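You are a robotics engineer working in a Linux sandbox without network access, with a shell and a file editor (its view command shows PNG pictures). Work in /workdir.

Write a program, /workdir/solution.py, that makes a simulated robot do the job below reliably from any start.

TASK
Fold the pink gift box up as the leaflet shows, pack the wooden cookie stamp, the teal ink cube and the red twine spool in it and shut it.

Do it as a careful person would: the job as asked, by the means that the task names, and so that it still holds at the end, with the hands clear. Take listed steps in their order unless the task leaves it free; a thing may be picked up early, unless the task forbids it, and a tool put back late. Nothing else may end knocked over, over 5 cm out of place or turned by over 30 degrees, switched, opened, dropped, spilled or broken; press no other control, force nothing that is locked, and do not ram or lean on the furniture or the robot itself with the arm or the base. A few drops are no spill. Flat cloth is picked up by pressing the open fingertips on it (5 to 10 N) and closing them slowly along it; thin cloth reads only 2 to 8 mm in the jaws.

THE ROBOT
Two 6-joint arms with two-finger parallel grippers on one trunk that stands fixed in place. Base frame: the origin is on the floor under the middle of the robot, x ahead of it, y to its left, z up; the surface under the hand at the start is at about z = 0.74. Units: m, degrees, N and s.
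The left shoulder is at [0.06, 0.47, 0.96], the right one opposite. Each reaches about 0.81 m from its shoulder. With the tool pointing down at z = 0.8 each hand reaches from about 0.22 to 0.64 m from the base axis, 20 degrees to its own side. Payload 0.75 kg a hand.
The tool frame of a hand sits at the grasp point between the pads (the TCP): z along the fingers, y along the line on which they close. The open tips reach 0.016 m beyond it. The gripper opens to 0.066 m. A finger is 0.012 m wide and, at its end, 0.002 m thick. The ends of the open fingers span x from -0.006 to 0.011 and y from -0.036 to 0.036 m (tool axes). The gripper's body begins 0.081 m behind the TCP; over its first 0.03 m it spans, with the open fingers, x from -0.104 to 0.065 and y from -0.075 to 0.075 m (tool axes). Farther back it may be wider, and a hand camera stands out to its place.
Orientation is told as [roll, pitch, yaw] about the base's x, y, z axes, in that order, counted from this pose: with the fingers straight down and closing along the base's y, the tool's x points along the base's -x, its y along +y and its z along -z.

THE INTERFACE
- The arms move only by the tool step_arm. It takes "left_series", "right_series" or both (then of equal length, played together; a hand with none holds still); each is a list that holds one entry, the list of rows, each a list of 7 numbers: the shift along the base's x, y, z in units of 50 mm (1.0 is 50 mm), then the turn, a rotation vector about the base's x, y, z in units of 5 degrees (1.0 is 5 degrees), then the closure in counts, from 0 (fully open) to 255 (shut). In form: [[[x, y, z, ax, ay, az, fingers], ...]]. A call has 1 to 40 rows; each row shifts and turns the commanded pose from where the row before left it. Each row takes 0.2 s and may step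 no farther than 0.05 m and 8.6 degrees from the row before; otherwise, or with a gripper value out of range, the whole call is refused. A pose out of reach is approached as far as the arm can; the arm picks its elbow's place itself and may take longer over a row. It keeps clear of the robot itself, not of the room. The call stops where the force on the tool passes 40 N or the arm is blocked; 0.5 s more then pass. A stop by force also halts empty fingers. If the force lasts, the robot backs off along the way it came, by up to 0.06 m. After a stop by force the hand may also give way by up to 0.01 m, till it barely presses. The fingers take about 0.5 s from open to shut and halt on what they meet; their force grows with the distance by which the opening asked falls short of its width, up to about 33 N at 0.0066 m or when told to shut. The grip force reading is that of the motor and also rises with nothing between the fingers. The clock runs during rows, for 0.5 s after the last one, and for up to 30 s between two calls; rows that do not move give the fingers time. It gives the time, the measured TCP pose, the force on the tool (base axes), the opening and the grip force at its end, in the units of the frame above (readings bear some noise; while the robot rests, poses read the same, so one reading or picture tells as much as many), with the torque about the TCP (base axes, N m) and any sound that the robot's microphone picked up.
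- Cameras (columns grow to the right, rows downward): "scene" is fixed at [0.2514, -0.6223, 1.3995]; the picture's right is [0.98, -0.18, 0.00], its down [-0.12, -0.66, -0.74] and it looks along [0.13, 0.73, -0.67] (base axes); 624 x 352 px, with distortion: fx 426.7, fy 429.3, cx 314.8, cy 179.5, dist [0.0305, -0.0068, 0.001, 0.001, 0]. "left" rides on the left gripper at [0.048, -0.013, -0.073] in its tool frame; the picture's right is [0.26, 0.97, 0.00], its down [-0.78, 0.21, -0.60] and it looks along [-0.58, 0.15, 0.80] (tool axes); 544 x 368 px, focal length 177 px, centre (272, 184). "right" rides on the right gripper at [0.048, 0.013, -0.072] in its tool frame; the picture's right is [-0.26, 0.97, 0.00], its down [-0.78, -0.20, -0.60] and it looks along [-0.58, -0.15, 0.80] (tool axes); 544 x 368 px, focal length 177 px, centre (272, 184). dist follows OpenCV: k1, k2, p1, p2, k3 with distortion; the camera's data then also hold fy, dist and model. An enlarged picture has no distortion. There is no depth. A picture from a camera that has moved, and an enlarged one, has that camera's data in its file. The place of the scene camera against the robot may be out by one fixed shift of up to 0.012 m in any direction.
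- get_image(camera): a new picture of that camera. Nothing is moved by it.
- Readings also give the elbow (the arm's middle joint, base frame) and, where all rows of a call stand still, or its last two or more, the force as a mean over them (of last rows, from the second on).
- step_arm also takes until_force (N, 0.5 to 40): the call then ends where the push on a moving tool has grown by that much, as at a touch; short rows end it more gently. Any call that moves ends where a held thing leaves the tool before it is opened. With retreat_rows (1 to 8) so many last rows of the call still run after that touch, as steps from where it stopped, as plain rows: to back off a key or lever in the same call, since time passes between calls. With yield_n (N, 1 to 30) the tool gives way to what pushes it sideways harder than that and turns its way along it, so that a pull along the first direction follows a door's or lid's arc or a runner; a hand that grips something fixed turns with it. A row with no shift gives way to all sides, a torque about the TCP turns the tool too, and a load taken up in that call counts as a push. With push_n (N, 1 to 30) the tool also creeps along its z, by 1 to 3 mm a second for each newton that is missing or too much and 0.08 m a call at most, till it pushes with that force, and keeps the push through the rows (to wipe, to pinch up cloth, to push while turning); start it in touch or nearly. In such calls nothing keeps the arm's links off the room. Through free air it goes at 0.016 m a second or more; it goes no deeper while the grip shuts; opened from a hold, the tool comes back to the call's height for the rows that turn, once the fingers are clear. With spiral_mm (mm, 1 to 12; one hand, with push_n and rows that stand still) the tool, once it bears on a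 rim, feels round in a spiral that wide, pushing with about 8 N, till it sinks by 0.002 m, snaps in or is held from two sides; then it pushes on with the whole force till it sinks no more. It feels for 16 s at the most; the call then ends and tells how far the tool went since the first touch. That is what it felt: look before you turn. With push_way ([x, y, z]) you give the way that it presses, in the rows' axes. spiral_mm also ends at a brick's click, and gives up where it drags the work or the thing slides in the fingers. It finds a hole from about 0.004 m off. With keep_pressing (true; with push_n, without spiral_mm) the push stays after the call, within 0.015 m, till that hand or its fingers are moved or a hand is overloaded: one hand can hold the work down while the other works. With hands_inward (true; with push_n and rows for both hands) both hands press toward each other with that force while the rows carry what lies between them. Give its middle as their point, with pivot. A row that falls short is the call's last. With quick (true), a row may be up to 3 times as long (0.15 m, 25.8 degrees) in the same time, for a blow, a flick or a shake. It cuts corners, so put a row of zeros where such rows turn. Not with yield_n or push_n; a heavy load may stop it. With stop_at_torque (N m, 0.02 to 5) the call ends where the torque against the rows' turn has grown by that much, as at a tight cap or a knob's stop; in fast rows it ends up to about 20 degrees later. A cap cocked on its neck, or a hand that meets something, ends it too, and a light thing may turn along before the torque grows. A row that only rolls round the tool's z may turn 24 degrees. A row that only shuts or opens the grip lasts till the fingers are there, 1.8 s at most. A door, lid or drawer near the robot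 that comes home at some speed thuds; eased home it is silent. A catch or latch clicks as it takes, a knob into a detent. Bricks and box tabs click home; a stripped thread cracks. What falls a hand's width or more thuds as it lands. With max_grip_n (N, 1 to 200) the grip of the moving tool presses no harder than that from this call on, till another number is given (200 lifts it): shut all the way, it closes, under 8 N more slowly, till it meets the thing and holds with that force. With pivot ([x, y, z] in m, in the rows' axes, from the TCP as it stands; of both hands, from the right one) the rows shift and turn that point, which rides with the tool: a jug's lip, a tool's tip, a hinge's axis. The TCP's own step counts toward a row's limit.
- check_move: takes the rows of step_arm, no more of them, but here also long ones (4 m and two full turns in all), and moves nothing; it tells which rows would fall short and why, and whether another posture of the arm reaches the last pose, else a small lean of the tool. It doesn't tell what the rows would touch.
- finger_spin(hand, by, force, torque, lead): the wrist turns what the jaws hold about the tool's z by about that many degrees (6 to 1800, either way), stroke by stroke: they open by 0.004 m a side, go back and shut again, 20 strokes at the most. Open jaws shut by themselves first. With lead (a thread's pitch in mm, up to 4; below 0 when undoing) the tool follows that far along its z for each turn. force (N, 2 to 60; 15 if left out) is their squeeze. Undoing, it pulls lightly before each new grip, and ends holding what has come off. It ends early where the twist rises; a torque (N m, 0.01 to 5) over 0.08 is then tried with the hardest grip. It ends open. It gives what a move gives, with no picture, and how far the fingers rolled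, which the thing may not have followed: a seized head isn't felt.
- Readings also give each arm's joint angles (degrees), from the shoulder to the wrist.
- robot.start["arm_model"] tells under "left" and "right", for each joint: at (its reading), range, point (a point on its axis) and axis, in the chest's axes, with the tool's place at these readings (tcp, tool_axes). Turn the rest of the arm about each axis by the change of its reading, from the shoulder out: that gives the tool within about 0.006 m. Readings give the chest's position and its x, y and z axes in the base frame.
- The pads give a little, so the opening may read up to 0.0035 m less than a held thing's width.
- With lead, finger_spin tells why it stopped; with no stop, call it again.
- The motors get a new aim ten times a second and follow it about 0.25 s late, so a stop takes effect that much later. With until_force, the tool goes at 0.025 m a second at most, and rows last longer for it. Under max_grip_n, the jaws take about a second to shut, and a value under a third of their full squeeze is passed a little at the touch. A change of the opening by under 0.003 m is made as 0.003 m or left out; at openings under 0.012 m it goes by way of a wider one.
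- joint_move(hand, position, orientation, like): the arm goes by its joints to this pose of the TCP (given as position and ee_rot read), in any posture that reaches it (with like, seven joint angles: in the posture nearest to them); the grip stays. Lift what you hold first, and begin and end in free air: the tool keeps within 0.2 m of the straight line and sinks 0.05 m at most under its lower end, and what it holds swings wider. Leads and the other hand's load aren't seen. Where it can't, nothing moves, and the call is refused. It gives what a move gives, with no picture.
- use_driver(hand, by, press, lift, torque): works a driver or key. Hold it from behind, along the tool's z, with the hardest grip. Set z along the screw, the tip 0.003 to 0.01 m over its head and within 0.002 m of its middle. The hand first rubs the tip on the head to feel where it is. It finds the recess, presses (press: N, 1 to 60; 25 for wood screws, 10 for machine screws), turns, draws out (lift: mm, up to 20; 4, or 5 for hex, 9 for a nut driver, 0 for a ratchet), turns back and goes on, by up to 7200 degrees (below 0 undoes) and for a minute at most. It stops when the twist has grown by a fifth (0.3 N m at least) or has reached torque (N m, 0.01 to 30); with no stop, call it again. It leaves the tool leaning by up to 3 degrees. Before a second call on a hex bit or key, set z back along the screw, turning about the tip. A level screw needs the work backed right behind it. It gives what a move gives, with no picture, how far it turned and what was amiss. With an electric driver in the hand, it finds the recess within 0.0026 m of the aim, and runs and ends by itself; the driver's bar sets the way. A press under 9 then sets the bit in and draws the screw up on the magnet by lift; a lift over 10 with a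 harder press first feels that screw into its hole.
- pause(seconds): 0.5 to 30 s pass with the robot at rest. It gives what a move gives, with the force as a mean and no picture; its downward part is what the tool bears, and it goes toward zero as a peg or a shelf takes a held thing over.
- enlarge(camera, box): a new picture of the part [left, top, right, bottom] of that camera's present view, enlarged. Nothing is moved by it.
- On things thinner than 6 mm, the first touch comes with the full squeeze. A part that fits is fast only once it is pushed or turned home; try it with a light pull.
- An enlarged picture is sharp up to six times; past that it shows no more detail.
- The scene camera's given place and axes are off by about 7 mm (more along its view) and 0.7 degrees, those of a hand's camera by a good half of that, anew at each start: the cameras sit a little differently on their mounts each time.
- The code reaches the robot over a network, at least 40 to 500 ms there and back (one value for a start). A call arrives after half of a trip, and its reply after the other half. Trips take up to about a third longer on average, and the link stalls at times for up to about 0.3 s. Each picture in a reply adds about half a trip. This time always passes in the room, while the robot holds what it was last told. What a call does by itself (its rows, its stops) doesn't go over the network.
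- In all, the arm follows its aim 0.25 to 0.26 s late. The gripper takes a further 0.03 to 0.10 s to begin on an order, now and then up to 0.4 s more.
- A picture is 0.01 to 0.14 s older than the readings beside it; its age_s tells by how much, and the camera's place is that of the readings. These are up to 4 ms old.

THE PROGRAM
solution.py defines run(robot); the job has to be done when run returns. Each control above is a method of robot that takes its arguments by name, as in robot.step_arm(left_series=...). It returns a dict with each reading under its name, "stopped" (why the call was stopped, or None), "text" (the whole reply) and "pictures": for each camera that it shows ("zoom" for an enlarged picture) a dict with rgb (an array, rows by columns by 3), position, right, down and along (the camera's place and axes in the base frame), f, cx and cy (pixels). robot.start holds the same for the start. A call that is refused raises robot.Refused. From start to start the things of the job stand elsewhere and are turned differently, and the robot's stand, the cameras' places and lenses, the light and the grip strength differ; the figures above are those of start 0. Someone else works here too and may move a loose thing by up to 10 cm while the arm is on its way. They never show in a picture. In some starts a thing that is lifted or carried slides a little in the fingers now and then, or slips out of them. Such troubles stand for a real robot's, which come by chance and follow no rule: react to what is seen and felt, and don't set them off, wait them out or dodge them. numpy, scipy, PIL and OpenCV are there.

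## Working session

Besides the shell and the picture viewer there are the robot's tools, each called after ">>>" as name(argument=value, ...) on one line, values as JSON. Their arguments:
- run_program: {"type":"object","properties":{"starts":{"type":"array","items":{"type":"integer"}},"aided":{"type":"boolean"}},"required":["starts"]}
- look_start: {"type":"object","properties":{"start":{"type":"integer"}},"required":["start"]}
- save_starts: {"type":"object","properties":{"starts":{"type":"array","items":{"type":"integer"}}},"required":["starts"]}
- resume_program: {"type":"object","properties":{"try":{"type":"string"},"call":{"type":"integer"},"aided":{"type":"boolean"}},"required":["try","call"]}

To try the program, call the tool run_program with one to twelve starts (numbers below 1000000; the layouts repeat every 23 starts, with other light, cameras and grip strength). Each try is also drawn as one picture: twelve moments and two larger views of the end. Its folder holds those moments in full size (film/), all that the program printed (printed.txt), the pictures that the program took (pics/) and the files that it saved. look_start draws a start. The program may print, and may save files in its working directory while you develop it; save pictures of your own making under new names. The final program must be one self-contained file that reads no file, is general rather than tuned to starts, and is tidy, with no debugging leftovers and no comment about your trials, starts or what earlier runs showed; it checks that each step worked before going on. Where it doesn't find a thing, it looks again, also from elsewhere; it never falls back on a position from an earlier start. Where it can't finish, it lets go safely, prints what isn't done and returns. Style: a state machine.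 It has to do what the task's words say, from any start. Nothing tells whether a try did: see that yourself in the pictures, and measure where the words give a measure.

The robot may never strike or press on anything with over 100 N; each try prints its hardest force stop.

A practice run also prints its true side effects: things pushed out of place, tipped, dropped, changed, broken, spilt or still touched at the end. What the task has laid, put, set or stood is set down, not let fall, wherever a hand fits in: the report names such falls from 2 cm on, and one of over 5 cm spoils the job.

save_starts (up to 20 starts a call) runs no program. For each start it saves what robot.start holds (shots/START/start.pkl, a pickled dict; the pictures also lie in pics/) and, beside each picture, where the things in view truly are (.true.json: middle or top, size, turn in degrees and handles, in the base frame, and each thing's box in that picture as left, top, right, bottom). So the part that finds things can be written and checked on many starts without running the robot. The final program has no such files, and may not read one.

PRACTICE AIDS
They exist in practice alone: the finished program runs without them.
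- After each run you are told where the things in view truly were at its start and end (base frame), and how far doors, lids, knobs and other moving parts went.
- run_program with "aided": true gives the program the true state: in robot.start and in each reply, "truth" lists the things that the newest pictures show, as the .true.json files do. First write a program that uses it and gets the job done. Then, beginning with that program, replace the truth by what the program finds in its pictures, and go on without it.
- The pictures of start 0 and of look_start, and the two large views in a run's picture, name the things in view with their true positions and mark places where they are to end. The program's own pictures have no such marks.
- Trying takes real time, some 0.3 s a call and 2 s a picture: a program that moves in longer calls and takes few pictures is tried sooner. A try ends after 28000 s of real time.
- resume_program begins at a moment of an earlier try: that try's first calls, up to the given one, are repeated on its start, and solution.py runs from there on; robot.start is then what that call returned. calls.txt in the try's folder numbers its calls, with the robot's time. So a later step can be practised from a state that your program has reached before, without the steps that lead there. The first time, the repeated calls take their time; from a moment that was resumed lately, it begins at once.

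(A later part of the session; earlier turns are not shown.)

```bash
cd /workdir; cat src/d_vision.py src/e_motion.py
```

```text
class View:
    """A picture with its camera; a hand's view keeps the arm's reading for later correction."""

    def __init__(self, picture, arm=None):
        self.rgb = picture["rgb"].astype(np.float32)
        self.focal = np.array([picture["f"], picture.get("fy", picture["f"])])
        self.centre = np.array([picture["cx"], picture["cy"]]) - 0.5
        self.dist = picture.get("dist", np.zeros(5))
        axes = np.column_stack([picture["right"], picture["down"], picture["along"]])
        self.given = frame(picture["position"], Rotation.from_matrix(axes).as_matrix())
        self.pose = self.given
        self.arm = arm
        if arm:
            self.q, self.gap = arm.q.copy(), arm.gap
            self.seat = inverse(arm.chain.forward(self.q)) @ self.given
            self.pose = self.corrected(arm.offset, arm.mount)

    def corrected(self, offset, mount):
        seat = frame(self.seat[:3, 3] + mount[:3], rotation(mount[3:]) @ self.seat[:3, :3])
        return self.arm.chain.forward(self.q + offset) @ seat

    def project(self, points, pose=None):
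        """Pixels and depths of points in the base frame."""
        pose = self.pose if pose is None else pose
        local = (points - pose[:3, 3]) @ pose[:3, :3]
        flat = local[..., :2] / np.maximum(local[..., 2:], 1e-3)
        r2 = np.minimum((flat ** 2).sum(-1, keepdims=True), 2.0)
        flat = flat * (1 + self.dist[0] * r2 + self.dist[1] * r2 ** 2)
        return self.centre + self.focal * flat, local[..., 2]

    def sample(self, image, pixels):
        return map_coordinates(image, [pixels[..., 1], pixels[..., 0]], order=1, cval=np.nan)


def find_outline(view, pose, box, reach):
    """Where the flat blank's edge shows within reach pixels of where it is expected."""
    points, normals = apply(box, EDGE_POINTS), EDGE_NORMALS @ box[:3, :3].T
    pixels, depth = view.project(points, pose)
    along = view.project(points + 1e-4 * cross(Z, normals), pose)[0] - pixels
    out = np.column_stack([along[:, 1], -along[:, 0]])
    out /= np.linalg.norm(out, axis=1, keepdims=True) + 1e-12
    out *= np.sign(((view.project(points + 1e-4 * normals, pose)[0] - pixels) * out).sum(1))[:, None]
    steps = np.arange(-reach - 3, reach + 3.01, 0.5)
    line = pixels[:, None] + out[:, None] * steps[:, None]
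    pink = view.sample(view.rgb[..., 0] - view.rgb[..., 1], line)
    red = view.sample(view.rgb[..., 0], line)
    at = np.nan_to_num(pink[:, 4:-8] - pink[:, 8:-4]).argmax(1) + 6
    rows = np.arange(len(points))[:, None]
    window = pink[rows, at[:, None] + np.arange(-5, 6)]
    inner, outer = window[:, :1], window[:, -1:]
    shift = steps[at] + (np.clip((window - outer) / (inner - outer + 1e-6), -0.1, 1.1).sum(1) - 5.5) / 2
    lit = np.minimum(red[rows[:, 0], at + 6], red[rows[:, 0], at - 5]) > 0.6 * np.nanmax(red, initial=1) * 0.8
    good = (depth > 0.02) & ((inner - outer)[:, 0] > 20) & lit & np.isfinite(shift)
    return np.flatnonzero(good), (pixels + out * shift[:, None])[good], out[good]


def robust_fit(residuals, start, spread, scale, rounds=6, prior=None):
    """Gauss-Newton with outlier weights and a prior of the given spread."""
    x = np.array(start, float)
    prior = x.copy() if prior is None else prior
    for _ in range(rounds):
        miss = residuals(x)
        jac = np.column_stack([(residuals(x + 1e-5 * e) - miss) / 1e-5 for e in np.eye(len(x))])
        weight = 1 / (1 + (miss / scale) ** 2) / scale ** 2
        normal = jac.T @ (jac * weight[:, None]) + np.diag(1 / spread ** 2)
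        x -= np.linalg.solve(normal, jac.T @ (weight * miss) + (x - prior) / spread ** 2)
    return x


def lock_on(view, box):
    """Edge matches of one view, found by letting its camera drift toward the blank."""
    x = np.zeros(6)

    def pose(x):
        return frame(view.pose[:3, 3] + x[:3], rotation(x[3:]) @ view.pose[:3, :3])

    for reach in (24, 14, 7, 3):
        index, pixels, out = find_outline(view, pose(x), box, reach)
        if len(index) < 25:
            return None
        points = apply(box, EDGE_POINTS[index])

        def misses(x):
            return ((view.project(points, pose(x))[0] - pixels) * out).sum(1)

        x = robust_fit(misses, x, np.r_[[0.004] * 3, [0.03] * 3], max(0.5, reach / 4), 4, np.zeros(6))
    return (index, pixels, out) if np.median(np.abs(misses(x))) < 0.5 else None


def calibrate(arms, views, place):
    """Fit joint offsets, camera mounts and the blank's place to views of the flat blank."""
    found = [(view, lock_on(view, lying(*place))) for view in views]
    found = [(view, match) for view, match in found if match]
    slot = {arm.side: 3 + 13 * k for k, arm in enumerate(arms)}
    x = np.concatenate([place] + [np.r_[arm.offset, arm.mount, 0] for arm in arms])
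    prior = np.r_[place, np.zeros(13 * len(arms))]
    per_arm = np.r_[np.radians([0.5, 0.5, 0.5, 2, 2, 2]), [0.004] * 3, np.radians([0.4] * 3), 0.5]
    spread = np.concatenate([[0.05, 0.05, 0.2]] + [per_arm] * len(arms))

    def misses(x):
        box, parts = lying(*x[:3]), []
        for view, (index, pixels, out) in found:
            own = x[slot[view.arm.side]:]
            seen = view.project(apply(box, EDGE_POINTS[index]), view.corrected(own[:6], own[6:12]))[0]
            parts.append(((seen - pixels) * out).sum(1) + own[12])
        return np.concatenate(parts)

    for scale in (8, 2, 0.8):
        x = robust_fit(misses, x, spread, scale, 3, prior)
    for arm in arms:
        own = x[slot[arm.side]:]
        arm.aim = arm.aim + own[:6] - arm.offset
        arm.offset, arm.mount = own[:6].copy(), own[6:12].copy()
    return x[:3], np.median(np.abs(misses(x))), [view for view, _ in found]


class Trouble(Exception):
    """A step did not work."""


class Stance(NamedTuple):
    """Where a hand's fingertips are to be, its opening, and the force that it puts on the work."""
    pose: np.ndarray
    gap: float
    push: np.ndarray = np.zeros(3)


def closure(gap):
    return 255 * (1 - np.clip(gap / OPEN_GAP, 0, 1))


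def finger_size(depth):
    """Half the width, and the thickness, of a finger so many millimetres from its end."""
    return 6 + 24 * min(depth / 52, 1), 2 + 25 * min(depth / 52, 1)


def hand_balls():
    """Balls that fill a shut hand: centre in the tip frame, radius, and the way in which they open."""
    balls = []
    for depth, s, k in product((10, 20, 32, 46, 64, 84), (1, -1), (-1, 0, 1)):
        width, thickness = finger_size(depth)
        balls.append((k * (width - thickness / 2), s * thickness / 2, -depth, thickness / 2, s))
    balls += [(x, y, -114, 18, 0) for x, y in product((-15, 11), (-59, -30, 0, 30, 59))]
    balls += [(x, y, z, 16, 0) for x, y, z in product((-91, -65), (-10, 10), (-112, -135))]
    balls += [(47, y, -108, 17, 0) for y in (-14, 14)] + [(0, 0, z, 36, 0) for z in (-150, -185, -216)]
    return np.array(balls) * [MM, MM, MM, MM, 0.5]


HAND_BALLS = hand_balls()
ARM_RADII = np.r_[HAND_BALLS[:, 3], [0.033] * 5]


def arm_balls(arm, q, gap):
    pose, joints, _ = arm.chain.links(q)
    forearm = joints[4] + np.linspace(0.15, 0.9, 5)[:, None] * (joints[2] - joints[4])
    return np.vstack([apply(pose, HAND_BALLS[:, :3] + gap * HAND_BALLS[:, 4:] * Y), forearm])


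def room_left(centres, carton, touched=()):
    """Distance of points from the box's panels, but for those to be touched."""
    room = np.ones(centres.shape[:-1])
    for name in PANELS if carton else ():
        if name not in touched:
            beyond, height = carton.beside(name, centres)
            room = np.minimum(room, np.hypot(np.maximum(beyond, 0), height) - CARD / 2)
    return room


class Body:
    """Both arms and the cameras."""

    def __init__(self, robot):
        self.robot = robot
        self.arms = {side: Arm(robot.start, side) for side in SIDES}
        self.left, self.right = self.arms["left"], self.arms["right"]
        self.blocks = []                       # frames and half sizes of the things to keep clear of

    def call(self, name, **arguments):
        reply = getattr(self.robot, name)(**arguments)
        if "left_position" in reply:
            for arm in self.arms.values():
                arm.read(reply)
        return reply

    def look(self, camera):
        return View(self.call("get_image", camera=camera)["pictures"][camera], self.arms.get(camera))

    def trace(self, courses, speed):
        """Joint angles, closure and force for each row and arm, on straight lines through the stances."""
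        paths = {arm: [] for arm in courses}
        last = {arm: Stance(arm.target, OPEN_GAP * (1 - arm.grip / 255), arm.push) for arm in courses}
        for stances in zip(*courses.values()):
            count = 1
            for arm, new in zip(courses, stances):
                distance, angle = apart(last[arm].pose, new.pose)
                count = max(count, distance / (0.2 * speed), angle / 6.5, abs(new.gap - last[arm].gap) / 0.022)
            count = int(np.ceil(count - 1e-6))
            for arm, new in zip(courses, stances):
                old, q = last[arm], paths[arm][-1][0] if paths[arm] else arm.aim
                for share in np.arange(1, count + 1) / count:
                    q, miss = arm.chain.solve(blend(old.pose, new.pose, share), q)
                    if miss > 0.002:
                        raise Trouble(f"the {arm.side} hand does not reach {np.round(new.pose[:3, 3], 3)}")
                    gap, push = old.gap + share * (new.gap - old.gap), old.push + share * (new.push - old.push)
                    paths[arm].append((q, closure(gap), push))
                last[arm] = new
        return paths

    def play(self, paths, **options):
        """Run joint paths, given by arm; tells why it was stopped, if it was."""
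        length = max(len(path) for path in paths.values())
        for first in range(0, length, 40):
            rows = range(first, min(first + 40, length))
            series = {arm.side + "_series": [[arm.row(*path[min(k, len(path) - 1)]) for k in rows]]
                      for arm, path in paths.items()}
            reply = self.call("step_arm", **series, **options)
            if reply["stopped"]:
                for arm in paths:
                    arm.restart()
                return reply["stopped"]
        return None

    def go(self, courses, speed, **options):
        return self.play(self.trace(courses, speed), **options)

    def move(self, arm, poses, speed=0.1, gap=None, push=(0, 0, 0), **options):
        gap = OPEN_GAP * (1 - arm.grip / 255) if gap is None else gap
        return self.go({arm: [Stance(pose, gap, np.array(push, float)) for pose in poses]}, speed, **options)

    def other(self, arm):
        return self.left if arm is self.right else self.right

    def clearances(self, arm, path, gaps, carton, touched=()):
        """For each set of joint angles, the room around the arm; the fingertips may come down to the table."""
        other = self.other(arm)
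        centres = np.array([arm_balls(arm, q, gap) for q, gap in zip(path, gaps)])
        between = cdist(centres.reshape(-1, 3), arm_balls(other, other.aim, other.gap)) - ARM_RADII
        between = between.min(1).reshape(len(path), -1) - 0.012
        over_table = np.where(ARM_RADII > 0.01, centres[..., 2] - TABLE, 1)
        as_read = np.array([arm_balls(arm, q - arm.offset, OPEN_GAP) for q in path])
        stand = np.maximum(as_read[..., 0] - STAND[0], as_read[..., 2] - STAND[1]) - GUARD
        blocks = [(np.abs(apply(inverse(place), centres)) - half).max(-1) for place, half in self.blocks]
        rooms = [room_left(centres, carton, touched), between, over_table, stand, *blocks]
        return (np.minimum.reduce(rooms) - ARM_RADII).min(1)

    def choose(self, arm, courses, carton, touched=()):
        """Of some courses, the one that leaves the arm most at ease, and its first joint angles."""
        rated = sorted(((*arm.chain.postures([s.pose for s in course]), course) for course in courses),
                       key=lambda entry: entry[0])
        best = (np.inf, None, None)
        for cost, path, course in rated:
            if cost >= best[0]:
                break
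            room = self.clearances(arm, path, [s.gap for s in course], carton, touched).min()
            best = min(best, (cost + discomfort([room / 0.01]), path[0], course), key=lambda entry: entry[0])
        self.cost = best[0]
        return best[2], arm.chain.solve(best[2][0].pose, best[1])[0]

    def route(self, arm, goal, gap, carton):
        """Joint angles, one set a row, of a way through free air to the goal's joint angles."""
        def lifted(q, height):
            here = arm.chain.forward(q)
            return arm.chain.solve(frame(height * Z) @ here @ frame([0, 0, -height / 3]), q)[0]

        def rows(corners):
            path = [corners[0]]
            for a, b in zip(corners, corners[1:]):
                frames = [arm.chain.forward(a + s * (b - a)) for s in np.linspace(0, 1, 7)]
                distance, angle = 6 * np.max([apart(*pair) for pair in zip(frames, frames[1:])], 0)
                count = int(np.ceil(max(distance / 0.035, angle / 7, np.degrees(np.abs(b - a).max()) / 10)))
                path += [a + (b - a) * (k + 1) / count for k in range(count)]
            return path

        rest = arm.chain.postures([arm.rest_pose])[1][0]
        heights = sorted(product((0, 0.06, 0.14), repeat=2), key=sum)
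        best = (-1, None)
        for via, (first, last) in product(([], [rest]), heights):
            path = rows([arm.aim, lifted(arm.aim, first), *via, lifted(goal, last), goal]) + [goal]
            room = self.clearances(arm, path, [gap] * len(path), carton)
            above = [apply(arm.chain.forward(q), [0, 0, 0])[2] - TABLE for q in path]
            room = np.minimum(room, above)
            best = max(best, (room.min() - min(0.015, room[0], room[-1]), path), key=lambda pair: pair[0])
            if best[0] > -0.002:
                break
        return best[1][1:]

    def travel(self, arm, courses, carton, touched=()):
        """Go through free air to the beginning of the best of some courses, and give that course."""
        course, goal = self.choose(arm, courses, carton, touched)
        if apart(arm.chain.forward(goal), course[0].pose)[0] > 0.002:
            raise Trouble(f"the {arm.side} hand does not reach {np.round(course[0].pose[:3, 3], 3)}")
        path = self.route(arm, goal, max(course[0].gap, arm.gap), carton)
        if self.play({arm: [(q, closure(course[0].gap), np.zeros(3)) for q in path]}):
            raise Trouble(f"the {arm.side} hand was stopped on its way")
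        return course

    def park(self, arm, carton):
        self.travel(arm, [[Stance(arm.rest_pose, OPEN_GAP)]], carton)

    def press(self, arm, force, rows=3):
        """Bear on whatever the fingertips touch with this force."""
        shares = np.arange(1, rows + 1) / rows
        return self.play({arm: [(arm.aim, arm.grip, arm.push + s * (force - arm.push)) for s in shares]})

    def squeeze(self, arm, gap, rows=4, **options):
        """Open or shut the fingers where the hand is."""
        return self.play({arm: [(arm.aim, closure(gap), arm.push)] * rows}, **options)

    def settle(self, arm, within=0.0008, tries=3):
        """In free air, close in on the last target."""
        for _ in range(tries):
            if not within < apart(arm.pose, arm.target)[0] < 0.012:
                break
            lack = arm.aim - arm.offset - arm.q
            arm.learn_sag(0.7)
            arm.sense = np.where(np.abs(lack) > np.radians(0.12), np.sign(lack), arm.sense)
            self.play({arm: [(arm.aim, arm.grip, arm.push)] * 2})
```

```bash
cd /workdir; cat src/f_moves.py; cat runs/033_start16/solution.py
```

```text
def leaning(heading, lean):
    """Direction from the fingertips to the wrist."""
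    return turn(Z, heading) @ turn(Y, lean) @ Z


def hand_at(place, point, wrist, closing, finger=0.0):
    """Tip frame for a point (mm) and directions in a frame; finger is that point's offset on the closing line."""
    axes = tool_axes(-np.asarray(wrist, float), np.asarray(closing, float))
    return place @ frame(np.asarray(point, float) * MM, axes) @ frame([0, -finger, 0])


def raised(pose, height):
    return frame(height * Z) @ pose


def pinch_up(body, arm, carton, name, length, along=0, roll=22, hand=1):
    """Lift a flap a little: one fingertip stands at its crease, the other pinches its edge, the hand rolls in."""
    crease = carton.crease(name)

    def pose(lean, gap, x, height=0.0):
        height += 1.5 + 2 * np.sin(np.radians(max(-lean, 0)))
        return hand_at(crease, (x, along, height), leaning(0, lean), hand * X, -hand * gap / 2)

    x, load = max(length * np.cos(np.radians(carton.angles[name])) - 63.3, -5), -24 * Z
    body.travel(arm, [[Stance(pose(2, OPEN_GAP, x, 45), OPEN_GAP)]], carton)
    body.move(arm, [pose(2, OPEN_GAP, x + 3, 25), pose(2, OPEN_GAP, x + 1, 5)], 0.08)
    body.move(arm, [pose(2, OPEN_GAP, x, 5)])
    body.settle(arm)
    body.move(arm, [pose(2, OPEN_GAP, x)], 0.02)
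    body.press(arm, load)
    body.squeeze(arm, 0, 6, max_grip_n=6)
    gap = arm.gap
    x = apply(inverse(crease), arm.pose[:3, 3])[0] / MM - gap / MM / 2
    body.move(arm, [pose(-lean, gap, x) for lean in (0, 2, *np.linspace(4, roll, 6))], 0.05, push=load)
    body.call("pause", seconds=3)
    held = arm.gap > 0.04
    body.squeeze(arm, OPEN_GAP, 3)
    body.move(arm, [raised(arm.target, 0.003), raised(pose(0, OPEN_GAP, x + 4), 0.045)], 0.1)
    return held


def backed(pose, distance):
    return pose @ frame([0, 0, -distance])


def hook_course(crease, rest, top, along=0, hand=1, lean=10):
    """One fingertip gets behind a lifted wall and folds it over: the way there, and the fold."""
    def stance(u, z, gap=OPEN_GAP):
        return Stance(hand_at(crease, (u, along, z), leaning(0, lean), hand * X, hand * gap / 2), gap)

    def lifting(angle, radius):
        """The wall's edge keeps its place on the pad, where it could not slide."""
        edge = radius * leaning(0, 90 - angle) - overlap * leaning(0, lean)
        return stance(edge[0], edge[2])

    def behind(angle, gap):
        u, _, z = turn(Y, -angle) @ [42, 0, -2.5]
        return stance(u, z, gap)

    overlap = 60 * np.sin(np.radians(rest)) - 2
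    lift = [lifting(angle, 62) for angle in np.linspace(rest, 80, 6)]
    fold = [behind(*pair) for pair in zip(np.linspace(85, top, 7), np.linspace(OPEN_GAP, 0.03, 7))]
    return [stance(69, 50), stance(67, 2)], lift + fold


def hold_down(body, arm, carton, pose, force=16):
    body.travel(arm, [[Stance(raised(pose, 0.04), OPEN_GAP)]], carton)
    body.move(arm, [raised(pose, 0.006)], 0.1)
    body.move(arm, [pose], 0.02)
    body.press(arm, -force * Z)


def hand_axes(heading, lean, roll):
    """Tool axes for a hand that leans toward a heading; at no roll the fingers close in the plane of the lean."""
    return turn(Z, heading) @ turn(Y, lean) @ turn(Z, roll - 90) @ DOWN


FINGER_EDGES = np.array([(*(finger_size(depth) * turn(Z, angle)[:2, 0]), -depth)
                         for depth in range(0, 60, 2) for angle in range(0, 360, 30)]) * MM


def against(carton, name, point, axes):
    """The shut hand's tip frame over a point (mm) of a flap, with the fingers just touching its outer face."""
    flap = carton.flap(name)
    pose = frame(apply(flap, np.array([*point, 0]) * MM), carton.base[:3, :3] @ axes)
    beyond, height = carton.beside(name, apply(pose, FINGER_EDGES))
    return frame(-flap[:3, 2] * (height[beyond < 0].max() + CARD / 2)) @ pose


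def sign_of(side):
    return 1 if side == "left" else -1


def ear_courses(carton, side, end, top=152):
    """The shut fingertips get behind an ear, low down, swing it in (to the ninth stance) and let it come back."""
    name, s = f"{side} {end} ear", sign_of(side)
    point = (45, -15 * np.sign(carton.crease(name)[2, 1]))
    angles = [*np.linspace(carton.angles[name], top, 7), top - 25, top - 55]
    shares = np.clip(np.array(angles) / top, 0, 1)
    states = [carton.bent({name: angle, end: (1 - k) * carton.angles[end] + k * 92}) for angle, k in zip(angles, shares)]
    choices = {"back": ((62, 75), (110, 128, 146), (32, 40, 48), (24, 36)),
               "front": ((110, 140), (72, 90), (8, 20, 32), (30, 42))}[end]
    for h0, h1, l0, l1, roll, twist in product(*choices, (0, 180), (0, 35, -35)):
        poses = [against(state, name, point, hand_axes(s * (h0 + k * (h1 - h0)), l0 + k * (l1 - l0), roll + twist))
                 for state, k in zip(states, shares)]
        first, last = (frame(-0.012 * states[k].flap(name)[:3, 2]) @ poses[k] for k in (0, -1))
        yield [Stance(pose, 0) for pose in (backed(first, 0.05), first, *poses, backed(last, 0.05))]


def grip_courses(carton, side, along):
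    """The fingers come down on the front wall, one on each side."""
    s = sign_of(side)
    for lean in (20, 30):
        pose = hand_at(carton.flap("front"), (33, -s * along, 0), turn(Z, -s * lean) @ X, -s * Z)
        yield [Stance(backed(pose, 0.06), 0.04), Stance(pose, 0.04)]


def slope(angle):
    """Direction in a crease's frame, so many degrees up from outward."""
    return turn(Y, -angle) @ X


def on_inner(outer, curl, radius, off=1.5):
    """A point (mm, in the outer wall's crease frame) over the inner wall, for two angles of the rolled side."""
    inner = outer + curl
    return 63.1 * slope(outer) + 6.6 * slope(outer + curl / 2) + radius * slope(inner) + off * slope(inner - 90)


def side_stance(carton, side, tip, lean, gap, finger):
    """A hand that leans outward over a side, its lower (-1) or upper (1) fingertip at a point."""
    s = sign_of(side)
    return Stance(hand_at(carton.crease(side + " outer"), tip + [0, 12 * s, 0], leaning(0, lean), -s * X,
                          s * finger * gap / 2), gap)


def curl_course(carton, side, lean=45, overlap=14):
    """The lower finger slips under a side's raised edge (third stance), then curls the side up and inward."""
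    def stance(tip):
        return side_stance(carton, side, np.array(tip, float), lean, OPEN_GAP, -1)

    def lifting(outer, curl):
        if outer + curl < 90 - lean:
            return stance(on_inner(outer, curl, 61) - overlap * leaning(0, lean))
        return stance(on_inner(outer, curl, 61 - overlap, 2.5))

    under = [stance((152, 0, 60)), stance((144, 0, 21)), stance((119, 0, 21))]
    shapes = [(12, 6), (22, 13), (32, 21), (45, 31), (60, 42), (76, 53), (90, 66)]
    return under, [lifting(*shape) for shape in shapes]


def roll_courses(carton, side, radius=40):
    """The upper fingertip folds the inner wall over, the lower one backs the outer wall, and they close on both."""
    outer, curl = carton.angles[side + " outer"], carton.angles[side + " top"] + carton.angles[side + " inner"]
    for lean in (30, 22):
        def pushing(outer, curl, off=3):
            return side_stance(carton, side, on_inner(outer, curl, radius, off), lean, OPEN_GAP, 1)

        def pinching(curl):
            tip, less = on_inner(90, curl, radius), lean * (180 - curl) / 80
            return side_stance(carton, side, tip, less, (2 - tip[0]) / np.cos(np.radians(less)) * MM, 1)

        first = pushing(outer, curl, 22)
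        yield [first._replace(pose=backed(first.pose, 0.05)), first,
               *(pushing(*shape) for shape in np.linspace((outer, curl), (90, 85), 6)),
               *(pinching(curl) for curl in np.linspace(100, 180, 9))]


def wing_pose(carton, skew=18):
    """The left hand on the lid's left wing."""
    return hand_at(carton.flap("left wing"), (36, -12, 0), turn(Z, -skew) @ X, Z)


def wing_entry(carton):
    """The left hand's lower finger slips under the lifted wing, and the hand closes on it."""
    def under(x, z):
        return Stance(hand_at(carton.crease("left wing"), (x, -12, z), leaning(-20, 45), leaning(160, 45), -0.015), 0.03)

    return [under(80, 50), under(64, 3), under(44, 2), Stance(wing_pose(carton.bent({"left wing": 45})), 0)]


def back_wall_states(carton, goal, top):
    """The box while its back wall is swung up by the wing and it slides on to the goal."""
    keys = [(0, 0, 45, 0), (45, 0, 30, 0), (70, 0, 19, 0.3), (105, 0, 6, 1), (135, -3, -3, 1), (top, -5, -14, 1)]
    for angle in np.linspace(0, top, 23):
        lid, wing, share = (np.interp(angle, *np.array(keys).T[[0, k]]) for k in (1, 2, 3))
        yield Carton(carton.place + share * (goal - carton.place), {"back": angle, "lid": lid, "left wing": wing})


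def flap_pose(carton):
    """The right hand's fingertips on the flat right side."""
    return hand_at(carton.base, (0, -172, 3), leaning(-110, 30), -X)


def bearing(states, force=18):
    """The right hand's stances while it presses on the flat right side and takes the box through these states."""
    poses = [flap_pose(state) for state in states]
    ways = [(b - a)[:3, 3] for a, b in zip(poses[:1] + poses, poses)]
    return [Stance(pose, OPEN_GAP, -force * Z + 0.45 * force * way / max(np.linalg.norm(way), 0.002))
            for pose, way in zip(poses, ways)]


def slide(body, carton, goal):
    """The right hand, which bears on the flat right side, slides the box to a place."""
    shares = [0, 0.04, 1, 1]
    body.go({body.right: bearing([Carton(carton.place + k * (goal - carton.place)) for k in shares])}, 0.05)


def swing_back_wall(body, carton, goal, top):
    """The left hand swings the back wall up by the lid's wing, far past upright, and lets it come back."""
    left, right = body.left, body.right
    course = body.travel(left, [wing_entry(carton)], carton, ["left wing"])
    body.go({left: course[1:2]}, 0.08)
    body.go({left: course[2:]}, 0.04, max_grip_n=30)
    body.squeeze(left, 0, 5)
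    if left.gap < 0.0012:
        return False
    states = list(back_wall_states(carton, goal, top))
    swing = [Stance(wing_pose(state), 0, -3 * Z * (state.angles["back"] > 120)) for state in states]
    body.go({left: swing, right: bearing(states)}, 0.06)
    body.call("pause", seconds=5)
    body.go({left: [stance._replace(push=0 * Z) for stance, state in zip(swing[::-1], states[::-1])
                    if state.angles["back"] > 94]}, 0.06)
    body.move(left, [left.target] * 3, gap=0.025)
    body.move(left, [backed(left.target, 0.05)], 0.06)
    return True


def push_ear(body, arm, carton, side, end, top=156):
    course = body.travel(arm, ear_courses(carton, side, end, top), carton, [f"{side} {end} ear"])
    body.go({arm: course[1:2]}, 0.08)
    body.settle(arm)
    body.go({arm: course[2:9]}, 0.04)
    body.call("pause", seconds=4)
    body.go({arm: course[9:]}, 0.04)


def hook_front_wall(body, carton, top):
    left = body.left
    approach, fold = hook_course(carton.crease("front"), carton.angles["front"], top, -5, -1, 6)
    body.travel(left, [approach], carton, ["front"])
    body.go({left: approach[1:]}, 0.08)
    body.go({left: fold}, 0.04)
    body.call("pause", seconds=5)
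    body.go({left: fold[6:-1][::-1]}, 0.06)
    body.move(left, [raised(left.target, 0.06)])
import sys; sys.path.insert(0,'/workdir/dev')
from dv import *
def run(robot):
    R,B,E=restore('cal16',robot); R.E=E; B.look('scene'); E['G']=G=gauge_of(R,E['place']); see=Eye(R,B,G); D=np.array([1,1,np.pi/180])
    try:
        L,Rt=B.left,B.right
        car=see('start'); hold_down(B,Rt,car,flap_pose(car),18)
        W,F=(.30,.21,5)*D,(.385,.21,-5)*D
        slide(B,car,W); see.expect=Carton(W); car=see('slid')
        print(pinch_up(B,L,car,'left wing',54.5,-11,40,1)); see.expect=Carton(W,{'left wing':18}); car=see('pinched',('scene','left'))
        print(swing_back_wall(B,car,F,162)); see.expect=Carton(F,{'back':90}); car=see('back',ALL)
        for k in range(2):
            print(pinch_up(B,L,car,'front',62.7,-15,22,-1)); see.expect=car.bent({'front':12}); car=see('pinch',('scene','left'))
        hook_front_wall(B,car,160); see.expect=car.bent({'front':88}); car=see('front',ALL)
        for end in('back','front'): push_ear(B,L,car,'left',end); car=see('ear',ALL)
    finally: R.save()
```

```bash
cd /workdir; cat dev/dv.py dev/geo.py dev/dry.py dev/at.py dev/show.py dev/calls.py
```

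```text
"""Development harness: loads the source parts, logs calls."""
import glob, pickle, sys, os
for _f in sorted(glob.glob('/workdir/src/[a-x]_*.py')): exec(compile(open(_f).read(),_f,'exec'))
from lab import montage
np.set_printoptions(precision=2,suppress=True,linewidth=200)
SHORT=lambda n:n.replace('pink gift box ','').replace('pink gift box','box').replace('left ','L').replace('right ','R').replace(' wall','').replace(' ','_')
class Logged:
    def __init__(s,robot): s.r=robot; s.start=robot.start; s.Refused=robot.Refused; s.log=[('start',{},robot.start)]; s.T={}; s.n=0; s.note(robot.start)
    def note(s,r):
        s.seen={SHORT(t['name']):t for t in r.get('truth',[])}; s.T.update(s.seen)
    def __getattr__(s,name):
        def f(**kw):
            r=getattr(s.r,name)(**kw); s.log.append((name,kw,r)); s.n+=1; s.note(r)
            if r.get('stopped'): print('  [%d] stopped:'%s.n,r['stopped'][:150])
            if 'out of reach' in r.get('text',''): print('  [%d] REACH'%s.n,r['text'].split('out of reach')[1].split('(')[1][:80])
            for k in r:
                if 'sound' in k or 'hear' in k or 'mic' in k: print('  [%d] SOUND'%s.n,k,r[k])
            return r
        return f
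    def angles(s): return ' '.join('%s=%.1f'%(n,t['now']) for n,t in s.seen.items() if 'now' in t and abs(t['now'])>.25)+(' | box %s yaw %.0f tilt %s'%(s.seen['box']['centre'],s.seen['box']['yaw']+90,s.seen['box']['tilt']) if 'box' in s.seen else '')
    def save(s): pickle.dump(s.log,open('log.pkl','wb'))
def zoom_at(B,sc,P,size):
    v=View(sc); (u,w_),d=v.project(np.array(P,float)); w=size*v.focal[0]/d/2; h=w*352/624
    u=np.clip(u,w,624-w); w_=np.clip(w_,h,352-h)
    return B.call('enlarge',camera='scene',box=[float(x) for x in(u-w,w_-h,u+w,w_+h)])['pictures']['zoom']
def pics(run,sel=None):
    log=pickle.load(open(run+'/log.pkl','rb'))
    return [p['rgb'] for l in log[1:] for k,p in l[2].get('pictures',{}).items() if sel is None or k in sel]
def lastrun(): return sorted(glob.glob('/workdir/runs/*'))[-1]
os.makedirs('/workdir/ckpt',exist_ok=True)
def checkpoint(name,R,B,**extra):
    pickle.dump((B.arms,extra,R.n,R.T),open('/workdir/ckpt/%s.pkl'%name,'wb')); print('CKPT',name,os.path.basename(os.getcwd()),R.n)
def tray_block(t): return (lying(*t['centre'][:2],np.radians(t['yaw'])),np.array([.05,.125,.024]))
def restore(name,robot):
    R=Logged(robot); arms,extra,R.n,T=pickle.load(open('/workdir/ckpt/%s.pkl'%name,'rb')); R.T={**T,**R.T}
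    B=Body.__new__(Body); B.robot=R; B.arms=arms; B.left,B.right=arms['left'],arms['right']
    for a in arms.values():
        a.chain.upright=a.chain.links(np.zeros(6))
        if not hasattr(a,'strain'): a.strain=np.zeros(6); a.push=np.zeros(3)
    B.blocks=[tray_block(R.T['narrow_kit_tray'])] if 'narrow_kit_tray' in R.T else []
    return R,B,extra
def hand(box,p,az,tilt,roll=0):
    """tip at p (mm, box frame, z from table); body leans toward azimuth az by tilt; roll 0: closing line in the lean plane."""
    return box@frame(np.array(p,float)*MM,turn(Z,az)@turn(Y,tilt)@turn(Z,roll-90)@DOWN)
def finger(T,gap,which=1):
    """pose such that the finger at tool y=which*gap/2 has its inner tip edge at T."""
    return T@frame([0,-which*gap/2,0])
def rel(box,arm): return apply(inverse(box),arm.pose[:3,3])*1e3
def cal_quick(R,B):
    b=R.T['box']; place=np.array([*b['centre'][:2],np.radians(b['yaw']+90)]); box=lying(*place); views=[]
    B.move(B.left,[frame([.33,.35,.95],DOWN)],.2)
    for arm,sg in((B.right,-1),(B.left,1)):
        E=[]
        for (x,y,z,yaw,tx,ty) in [(0,60,180,-45,0,0),(0,90,130,-90,10,0),(30,100,110,-20,-30,0),(60,120,150,-120,-20,10),(-10,60,100,30,-20,0),(50,150,90,-70,-45,0),(0,80,120,10,0,-25),(80,60,140,-60,-15,25)]:
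            if sg<0: y+=20; tx-=12
            T=box@frame(np.array([x,sg*y,z])*MM,turn(X,sg*tx)@turn(Y,ty)@turn(Z,sg*yaw)@DOWN)
            try: B.move(arm,[T],.15)
            except Trouble as e: continue
            B.call('pause',seconds=.5); views.append(B.look(arm.side)); E.append((arm.pose-arm.target)[:3,3])
        arm.command[:3,3]+=np.mean(E,0); print('err',np.mean(E,0)*1e3,np.std(E,0)*1e3)
        B.move(arm,[frame([.35,sg*.3,.95],DOWN)],.2)
    place,med,used=calibrate([B.left,B.right],views,place); print(place*[1e3,1e3,57.3],med,len(used))
    return place
def true_box(R,place0,b0):
    b=R.T['box']; 
    if 'Lfront_ear' in R.seen and 0: pass
    return lying(place0[0]+b['centre'][0]-b0['centre'][0],place0[1]+b['centre'][1]-b0['centre'][1],place0[2]+np.radians(b['yaw']-b0['yaw']))
CENTRES={'front':(-90.3,0),'back':(90.6,0),'lid':(179.3,0),'tuck':(265.5,0),'base':(0,0)}
for _s,_k in(('left',1),('right',-1)):
    for _n,_c in {'front ear':(-89.1,116.2),'back ear':(89.1,116.2),'outer':(0,124.9),'top':(0,159.8),'inner':(0,194.1),'wing':(180,106)}.items(): CENTRES[_s+' '+_n]=(_c[0],_k*_c[1])
def tname(n): return {'tuck':'tuck_flap','base':'box'}.get(n) or n.replace('left ','L').replace('right ','R').replace('wing','lid_wing').replace('top','wall_top').replace(' ','_')
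def truth(R,gauge=None):
    ang={n:R.T[tname(n)]['now'] for n in PANELS if n!='base' and tname(n) in R.T}
    b=R.seen.get('box',R.T['box']); c=Carton([0,0,0],ang); names=[n for n in PANELS if tname(n) in R.seen and all(p is None or tname(p) in R.seen for p in chain_of(n))]
    if len(names)<3: x=np.r_[b['centre'][:2],np.radians(b['yaw']+90)]
    else:
        A=np.array([apply(c.panel(n),np.r_[CENTRES[n],0]*MM)[:2] for n in names]); W=np.array([R.seen[tname(n)]['centre'][:2] for n in names])
        a,w=A-A.mean(0),W-W.mean(0); yaw=np.arctan2((a[:,0]*w[:,1]-a[:,1]*w[:,0]).sum(),(a*w).sum())
        x=np.r_[W.mean(0)-rotation([0,0,yaw])[:2,:2]@A.mean(0),yaw]
    if gauge is not None:
        x=np.r_[apply(gauge,[x[0],x[1],0])[:2],x[2]+np.arctan2(gauge[1,0],gauge[0,0])]
    return Carton(x,ang)
def chain_of(n):
    p=PANELS[n][0]
    return [] if p in(None,'base') else [p]+chain_of(p)
def gauge_of(R,place): return lying(*place)@inverse(truth(R).base)
def brief(R):
    c=truth(R); b=R.seen.get('box',{})
    return ' '.join('%s=%.0f'%(n,t['now']) for n,t in R.seen.items() if 'now' in t and abs(t['now'])>1.5)+' |%.0f %.0f %.1f'%tuple(c.place*[1e3,1e3,57.3])+(' tilt%d'%b['tilt'] if b.get('tilt') else '')
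ABBR={'front':'F','back':'B','lid':'lid','tuck':'tuck'}
for _s in('left','right'):
    for _n,_a in{'front ear':'fe','back ear':'be','outer':'o','top':'t','inner':'i','wing':'w'}.items(): ABBR[_s+' '+_n]=_s[0].upper()+_a
class Eye:
    """see(tag): pictures from some cameras, prints the merged truth, gives the true carton"""
    def __init__(s,R,B,G): s.R,s.B,s.G=R,B,G; s.last={}
    def __call__(s,tag='',cams=('scene',),full=False):
        seen={}
        for c in cams: s.B.look(c); seen.update(s.R.seen)
        s.R.seen=seen; c=truth(s.R,s.G); b=seen.get('box',{}); out=[]
        for n,a in c.angles.items():
            if n in ABBR and tname(n) in seen and (full and abs(a)>1.5 or abs(a-s.last.get(n,0))>1.5): out.append('%s=%.0f'%(ABBR[n],a)); s.last[n]=a
        print('[%d]'%s.R.n,tag,' '.join(out),'|%.0f %.0f %.1f'%tuple(c.place*[1e3,1e3,57.3]),'tilt%d'%b['tilt'] if b.get('tilt') else '')
        return c
ALL=('scene','left','right')
import copy
_body_call=Body.call
def _snap_call(self,name,**kw):
    r=_body_call(self,name,**kw); R=self.robot
    if isinstance(R,Logged): R.__dict__.setdefault('states',{})[R.n]=pickle.dumps((self.arms,R.T))
    return r
Body.call=_snap_call
def _save(s):
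    pickle.dump(s.log,open('log.pkl','wb')); pickle.dump((s.__dict__.get('states',{}),s.__dict__.get('E',{})),open('states.pkl','wb'))
Logged.save=_save
def resume(run,n,robot):
    """state after call n of a run; R.E = extras dict that is saved with every run"""
    states,E=pickle.load(open(glob.glob('/workdir/runs/%03d_*'%run)[0]+'/states.pkl','rb')); arms,T=pickle.loads(states[n])
    pickle.dump((arms,E,n,T),open('/workdir/ckpt/_tmp.pkl','wb')); R,B,E=restore('_tmp',robot); R.E=E
    return R,B,E

_choose=Body.choose
def _loud_choose(self,arm,courses,carton,touched=()):
    r=_choose(self,arm,courses,carton,touched)
    if self.cost>.6 and isinstance(self.robot,Logged): print('  cost %.1f'%self.cost,arm.side,list(touched),(r[0][0].pose[:3,3]*1e3).round())
    return r
Body.choose=_loud_choose
"""Geometric clearance checker and wireframe views (dev only)."""
from dv import *
def _box(lo,hi,step=7):
    ax=[np.linspace(a,b,max(2,int((b-a)/step)+1)) for a,b in zip(lo,hi)]
    P=np.stack(np.meshgrid(*ax,indexing='ij'),-1).reshape(-1,3)
    return P[((P==lo)|(P==hi)).any(1)]
BOXES={'rail':([-32,-75,-131],[28,75,-97]),'d405':([-106,-25,-150],[-55,25,-97]),'mount':([-60,-20,-150],[-30,20,-110]),'cam':([28,-30,-125],[63,30,-92]),'body':([-37,-35,-215],[33,35,-131])}
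BODY={k:_box(*map(np.array,v)) for k,v in BOXES.items()}
def finger_pts(g):
    P=[]
    for d in np.r_[0:52:3,52:97:7]:
        k=min(d/52,1); w,t=6+24*k,2+25*k
        for s in(1,-1):
            for x in np.linspace(-w,w,2+int(w/2.5)): P+=[(x,s*(g/2),-d),(x,s*(g/2+t),-d)]
            for y in np.linspace(0,t,2+int(t/4)): P+=[(-w,s*(g/2+y),-d),(w,s*(g/2+y),-d)]
    return np.array(P)
_F={}
def parts(T,gap):
    g=round(gap*1e3); 
    if g not in _F: _F[g]=finger_pts(g)
    F=_F[g]; d={'tip':F[F[:,2]>-26],'finger':F[F[:,2]<=-26],**BODY}
    return {k:apply(T,v*MM) for k,v in d.items()}
def poly_dist(P,C):
    a=C; b=np.roll(C,-1,0); d=b-a
    t=np.clip(((P[:,None]-a)*d).sum(2)/(d*d).sum(1),0,1); D=np.linalg.norm(P[:,None]-a-t[...,None]*d,axis=2).min(1)
    ins=(((a[:,1]>P[:,None,1])!=(b[:,1]>P[:,None,1]))&(P[:,None,0]<a[:,0]+(P[:,None,1]-a[:,1])*d[:,0]/(d[:,1]+1e-12))).sum(1)%2==1
    return np.where(ins,0,D)
def clearance(T,gap,car,other=None,skip=(),lim=12):
    """list of (mm, hand part, obstacle) under lim"""
    out=[]; H=parts(T,gap)
    inv={n:inverse(car.panel(n)) for n in PANELS} if car else {}
    for k,P in H.items():
        if k!='tip': out.append(((P[:,2].min()-TABLE)*1e3,k,'table'))
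        out.append((np.maximum(P[:,0]-.15,P[:,2]-.83).min()*1e3,k,'stand'))
        for n,I in inv.items():
            if (k,n) in skip or n in skip: continue
            L=apply(I,P)*1e3; L=L[np.abs(L[:,2])<lim+2]
            if len(L): out.append((np.hypot(poly_dist(L[:,:2],np.array(PANELS[n][3],float)),L[:,2]).min()-1.5,k,n))
    if other is not None:
        from scipy.spatial import cKDTree
        O=cKDTree(np.vstack(list(parts(*other).values())))
        for k,P in H.items(): out.append((O.query(P,distance_upper_bound=.05)[0].min()*1e3-4,k,'other'))
    return sorted(o for o in out if o[0]<lim)
def fmt(c): return ' '.join('%s/%s:%.0f'%(k,n,d) for d,k,n in c[:5])
START=pickle.load(open('/workdir/shots/16/start.pkl','rb'))
def reach(side,poses,q=None):
    A=Arm(START,side); out=[]
    if q is None: q=A.chain.postures(poses)[1][0]
    if q is None: q=A.q
    for T in poses:
        here=A.chain.forward(q)
        for k in range(1,4): q,_=A.chain.solve(blend(here,T,k/4),q)
        q,m=A.chain.solve(T,q); out.append((m*1e3,np.degrees(q),np.degrees(np.minimum(q-A.chain.limits[:,0],A.chain.limits[:,1]-q)).min()))
    return out
def draw(items,path='/workdir/tmp/a.png',size=420,views=((200,25),(270,10),(180,89))):
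    ims=[]
    for car,hands in items:
        for az,el in views:
            R=turn(Z,az)@turn(Y,-el); c=apply(car.base,[0,0,.08]); im=np.full((size,size,3),255,np.uint8)
            pr=lambda P:np.int32(np.c_[size/2+((P-c)@R[:,1])*size/.55,size/2-((P-c)@R[:,2])*size/.55])
            for n in PANELS: cv2.polylines(im,[pr(apply(car.panel(n),np.c_[np.array(PANELS[n][3])*MM,np.zeros(len(PANELS[n][3]))]))],1,(200,0,90),1,cv2.LINE_AA)
            for (T,g),col in zip(hands,((0,0,200),(0,130,0))):
                for k,P in parts(T,g).items(): cv2.polylines(im,[cv2.convexHull(pr(P))],1,col,1,cv2.LINE_AA)
            ims.append(im)
    montage(ims,len(views)*(1 if len(items)<3 else 2),path,1)
def check(side,stances,cars,other=None,skip=(),q=None,lim=10):
    """prints reach and clearance for each stance; cars: one Carton or one per stance"""
    rs=reach(side,[s.pose for s in stances],q); A=Arm(START,side)
    for k,(s,(m,qq,mg)) in enumerate(zip(stances,rs)):
        car=cars[k] if isinstance(cars,list) else cars; o=other[k] if isinstance(other,list) else other
        w=A.chain.links(np.radians(qq))[1]; d=np.linalg.norm(w[4]-w[1])
        print('%d %s d%.2f q%s %s'%(k,'MISS%.0f'%m if m>1 else '',d,np.int32(qq),fmt(clearance(s.pose,s.gap,car,o and (o.pose,o.gap),skip,lim))))
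    return np.radians(rs[-1][1])

class _R:
    start=START
def dry_body(): return Body(_R())
def put(B,arm,st):
    arm.aim=arm.chain.solve(st.pose,arm.chain.postures([st.pose])[1][0])[0]; arm.gap=st.gap
def describe(car,T):
    A=car.base[:3,:3].T@T[:3,:3]; w=-A[:,2]; h=np.degrees(np.arctan2(w[1],w[0])); l=np.degrees(np.arccos(w[2])); r=hand_axes(h,l,0).T@A
    return 'h%.0f l%.0f r%.0f'%(h,l,-np.degrees(np.arctan2(r[1,0],r[0,0])))
def report(B,arm,courses,car,touched=(),idx=(1,-2)):
    t=time.time(); c,q=B.choose(arm,courses,car,touched); cost,P=arm.chain.postures([s.pose for s in c]); room=B.clearances(arm,P,[s.gap for s in c],car,touched)
    d=[np.linalg.norm(np.subtract(*arm.chain.links(x)[1][[4,1]])) for x in P]
    return c,'cost %.2f %s d%.2f pitch%.0f room%.0f (%.1fs)'%(B.cost,'>'.join(describe(car,c[i].pose) for i in idx),max(d),np.degrees(np.abs(P[:,4])).min(),room.min()*1e3,time.time()-t)
"""Dry run of solution.py against a kinematic stand-in (perfect tracking, no physics), to catch crashes and reach errors."""
import sys,pickle,copy,time; sys.path.insert(0,'/workdir/dev')
import dv,os
from dv import *
os.chdir('/workdir/tmp')
class Fake:
    class Refused(Exception): pass
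    start=pickle.load(open('/workdir/shots/16/start.pkl','rb'))
    def __getattr__(s,name):
        def f(**kw):
            for k in('left_series','right_series'):
                if k in kw:
                    r=np.array(kw[k][0]); assert len(r)<=40
                    a,b=np.linalg.norm(r[:,:3],axis=1).max(),np.linalg.norm(r[:,3:6],axis=1).max()*5
                    if a>1 or b>8.6: print('!! ROW TOO LONG',a,b)
                    s.rows+=len(r)
            c=kw.get('camera','scene')
            return {'left_gripper_force':0,'right_gripper_force':0,'text':'','stopped':None,'pictures':{c:s.start['pictures'][c],'zoom':s.start['pictures'][c]}}
        return f
    rows=0
_call=Body.call
def call(self,name,**kw):
    r=_call(self,name,**kw)
    for a in self.arms.values():
        a.q=a.aim-a.offset; a.gap=min(.066,max(.003,.066*(1-a.grip/255))) if not (kw.get("max_grip_n",99)<10 or getattr(a,"soft",0) and a.grip==255 and "max_grip_n" not in kw) else .062
        if 'max_grip_n' in kw: a.soft=kw['max_grip_n']<10
    return r
Body.call=call
def _see(s,tag='',*a,**k):
    c=truth(s.R,s.G); c=getattr(s,'expect',None) or c
    return c
Eye.__call__=_see; Logged.save=lambda s:None
dv.checkpoint=lambda *a,**k:None
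import runpy; t=time.time(); F=Fake(); runpy.run_path('/workdir/solution.py')['run'](F); print('dry ok %.1fs rows %d'%(time.time()-t,F.rows))
"""at.py run side calls...: force and tracking error after some calls."""
import sys; sys.path.insert(0,'/workdir/dev')
from dv import *
a=sys.argv[1:]; d=glob.glob('/workdir/runs/%03d_*'%int(a[0]))[0]; S,E=pickle.load(open(d+'/states.pkl','rb')); log=pickle.load(open(d+'/log.pkl','rb')); n0=min(S)-1
for n in map(int,a[2:]):
    arms,T=pickle.loads(S[n]); A=arms[a[1]]; r=log[n-n0][2]
    print(n,log[n-n0][0],'err',(A.pose-A.target)[:3,3]*1e3,'F',A.force,'T',r.get(a[1]+'_wrist_torque'),'gap %.1f'%(A.gap*1e3),' '.join('%s=%.1f'%(SHORT(t['name']),t['now']) for t in r.get('truth',[]) if abs(t.get('now',0))>1.5))
import sys; sys.path.insert(0,'/workdir/dev')
from dv import *
# usage: show.py cams idx cols scale [run]
a=sys.argv[1:]; run=a[4] if len(a)>4 else lastrun()
ims=pics(run,a[0].split(',')); print(len(ims),'pictures')
if len(a)>1 and a[1]!='all': ims=[ims[int(i)] for i in a[1].split(',')] if ':' not in a[1] else eval('ims[%s]'%a[1])
montage([(255*(i/255)**.75).astype(np.uint8) for i in ims],int(a[2]) if len(a)>2 else 3,'/workdir/tmp/a.png',float(a[3]) if len(a)>3 else .7)
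import sys; sys.path.insert(0,'/workdir/dev')
from dv import *
# calls.py side [first:last] [run]: readings after each call
a=sys.argv[1:]; side=a[0]; run=a[2] if len(a)>2 else lastrun(); log=pickle.load(open(run+'/log.pkl','rb'))
for i,(n,kw,r) in eval('list(enumerate(log))[%s]'%(a[1] if len(a)>1 else ':')):
    if side+'_position' not in r: print(i,n,kw.get('camera','')); continue
    rows=len((kw.get(side+'_series') or [[]])[0])
    print(i,n[:5],rows,'p',(np.array(r[side+'_position'])*1e3).round(1),'r',r[side+'_ee_rot'],'F',r[side+'_ft_force'],'g%.1f/%.1f'%(r[side+'_finger_gap']*1e3,r[side+'_gripper_force']),' '.join('%s=%.0f'%(SHORT(t['name']),t['now']) for t in r.get('truth',[]) if abs(t.get('now',0))>1.5),r.get('stopped') or '')
```

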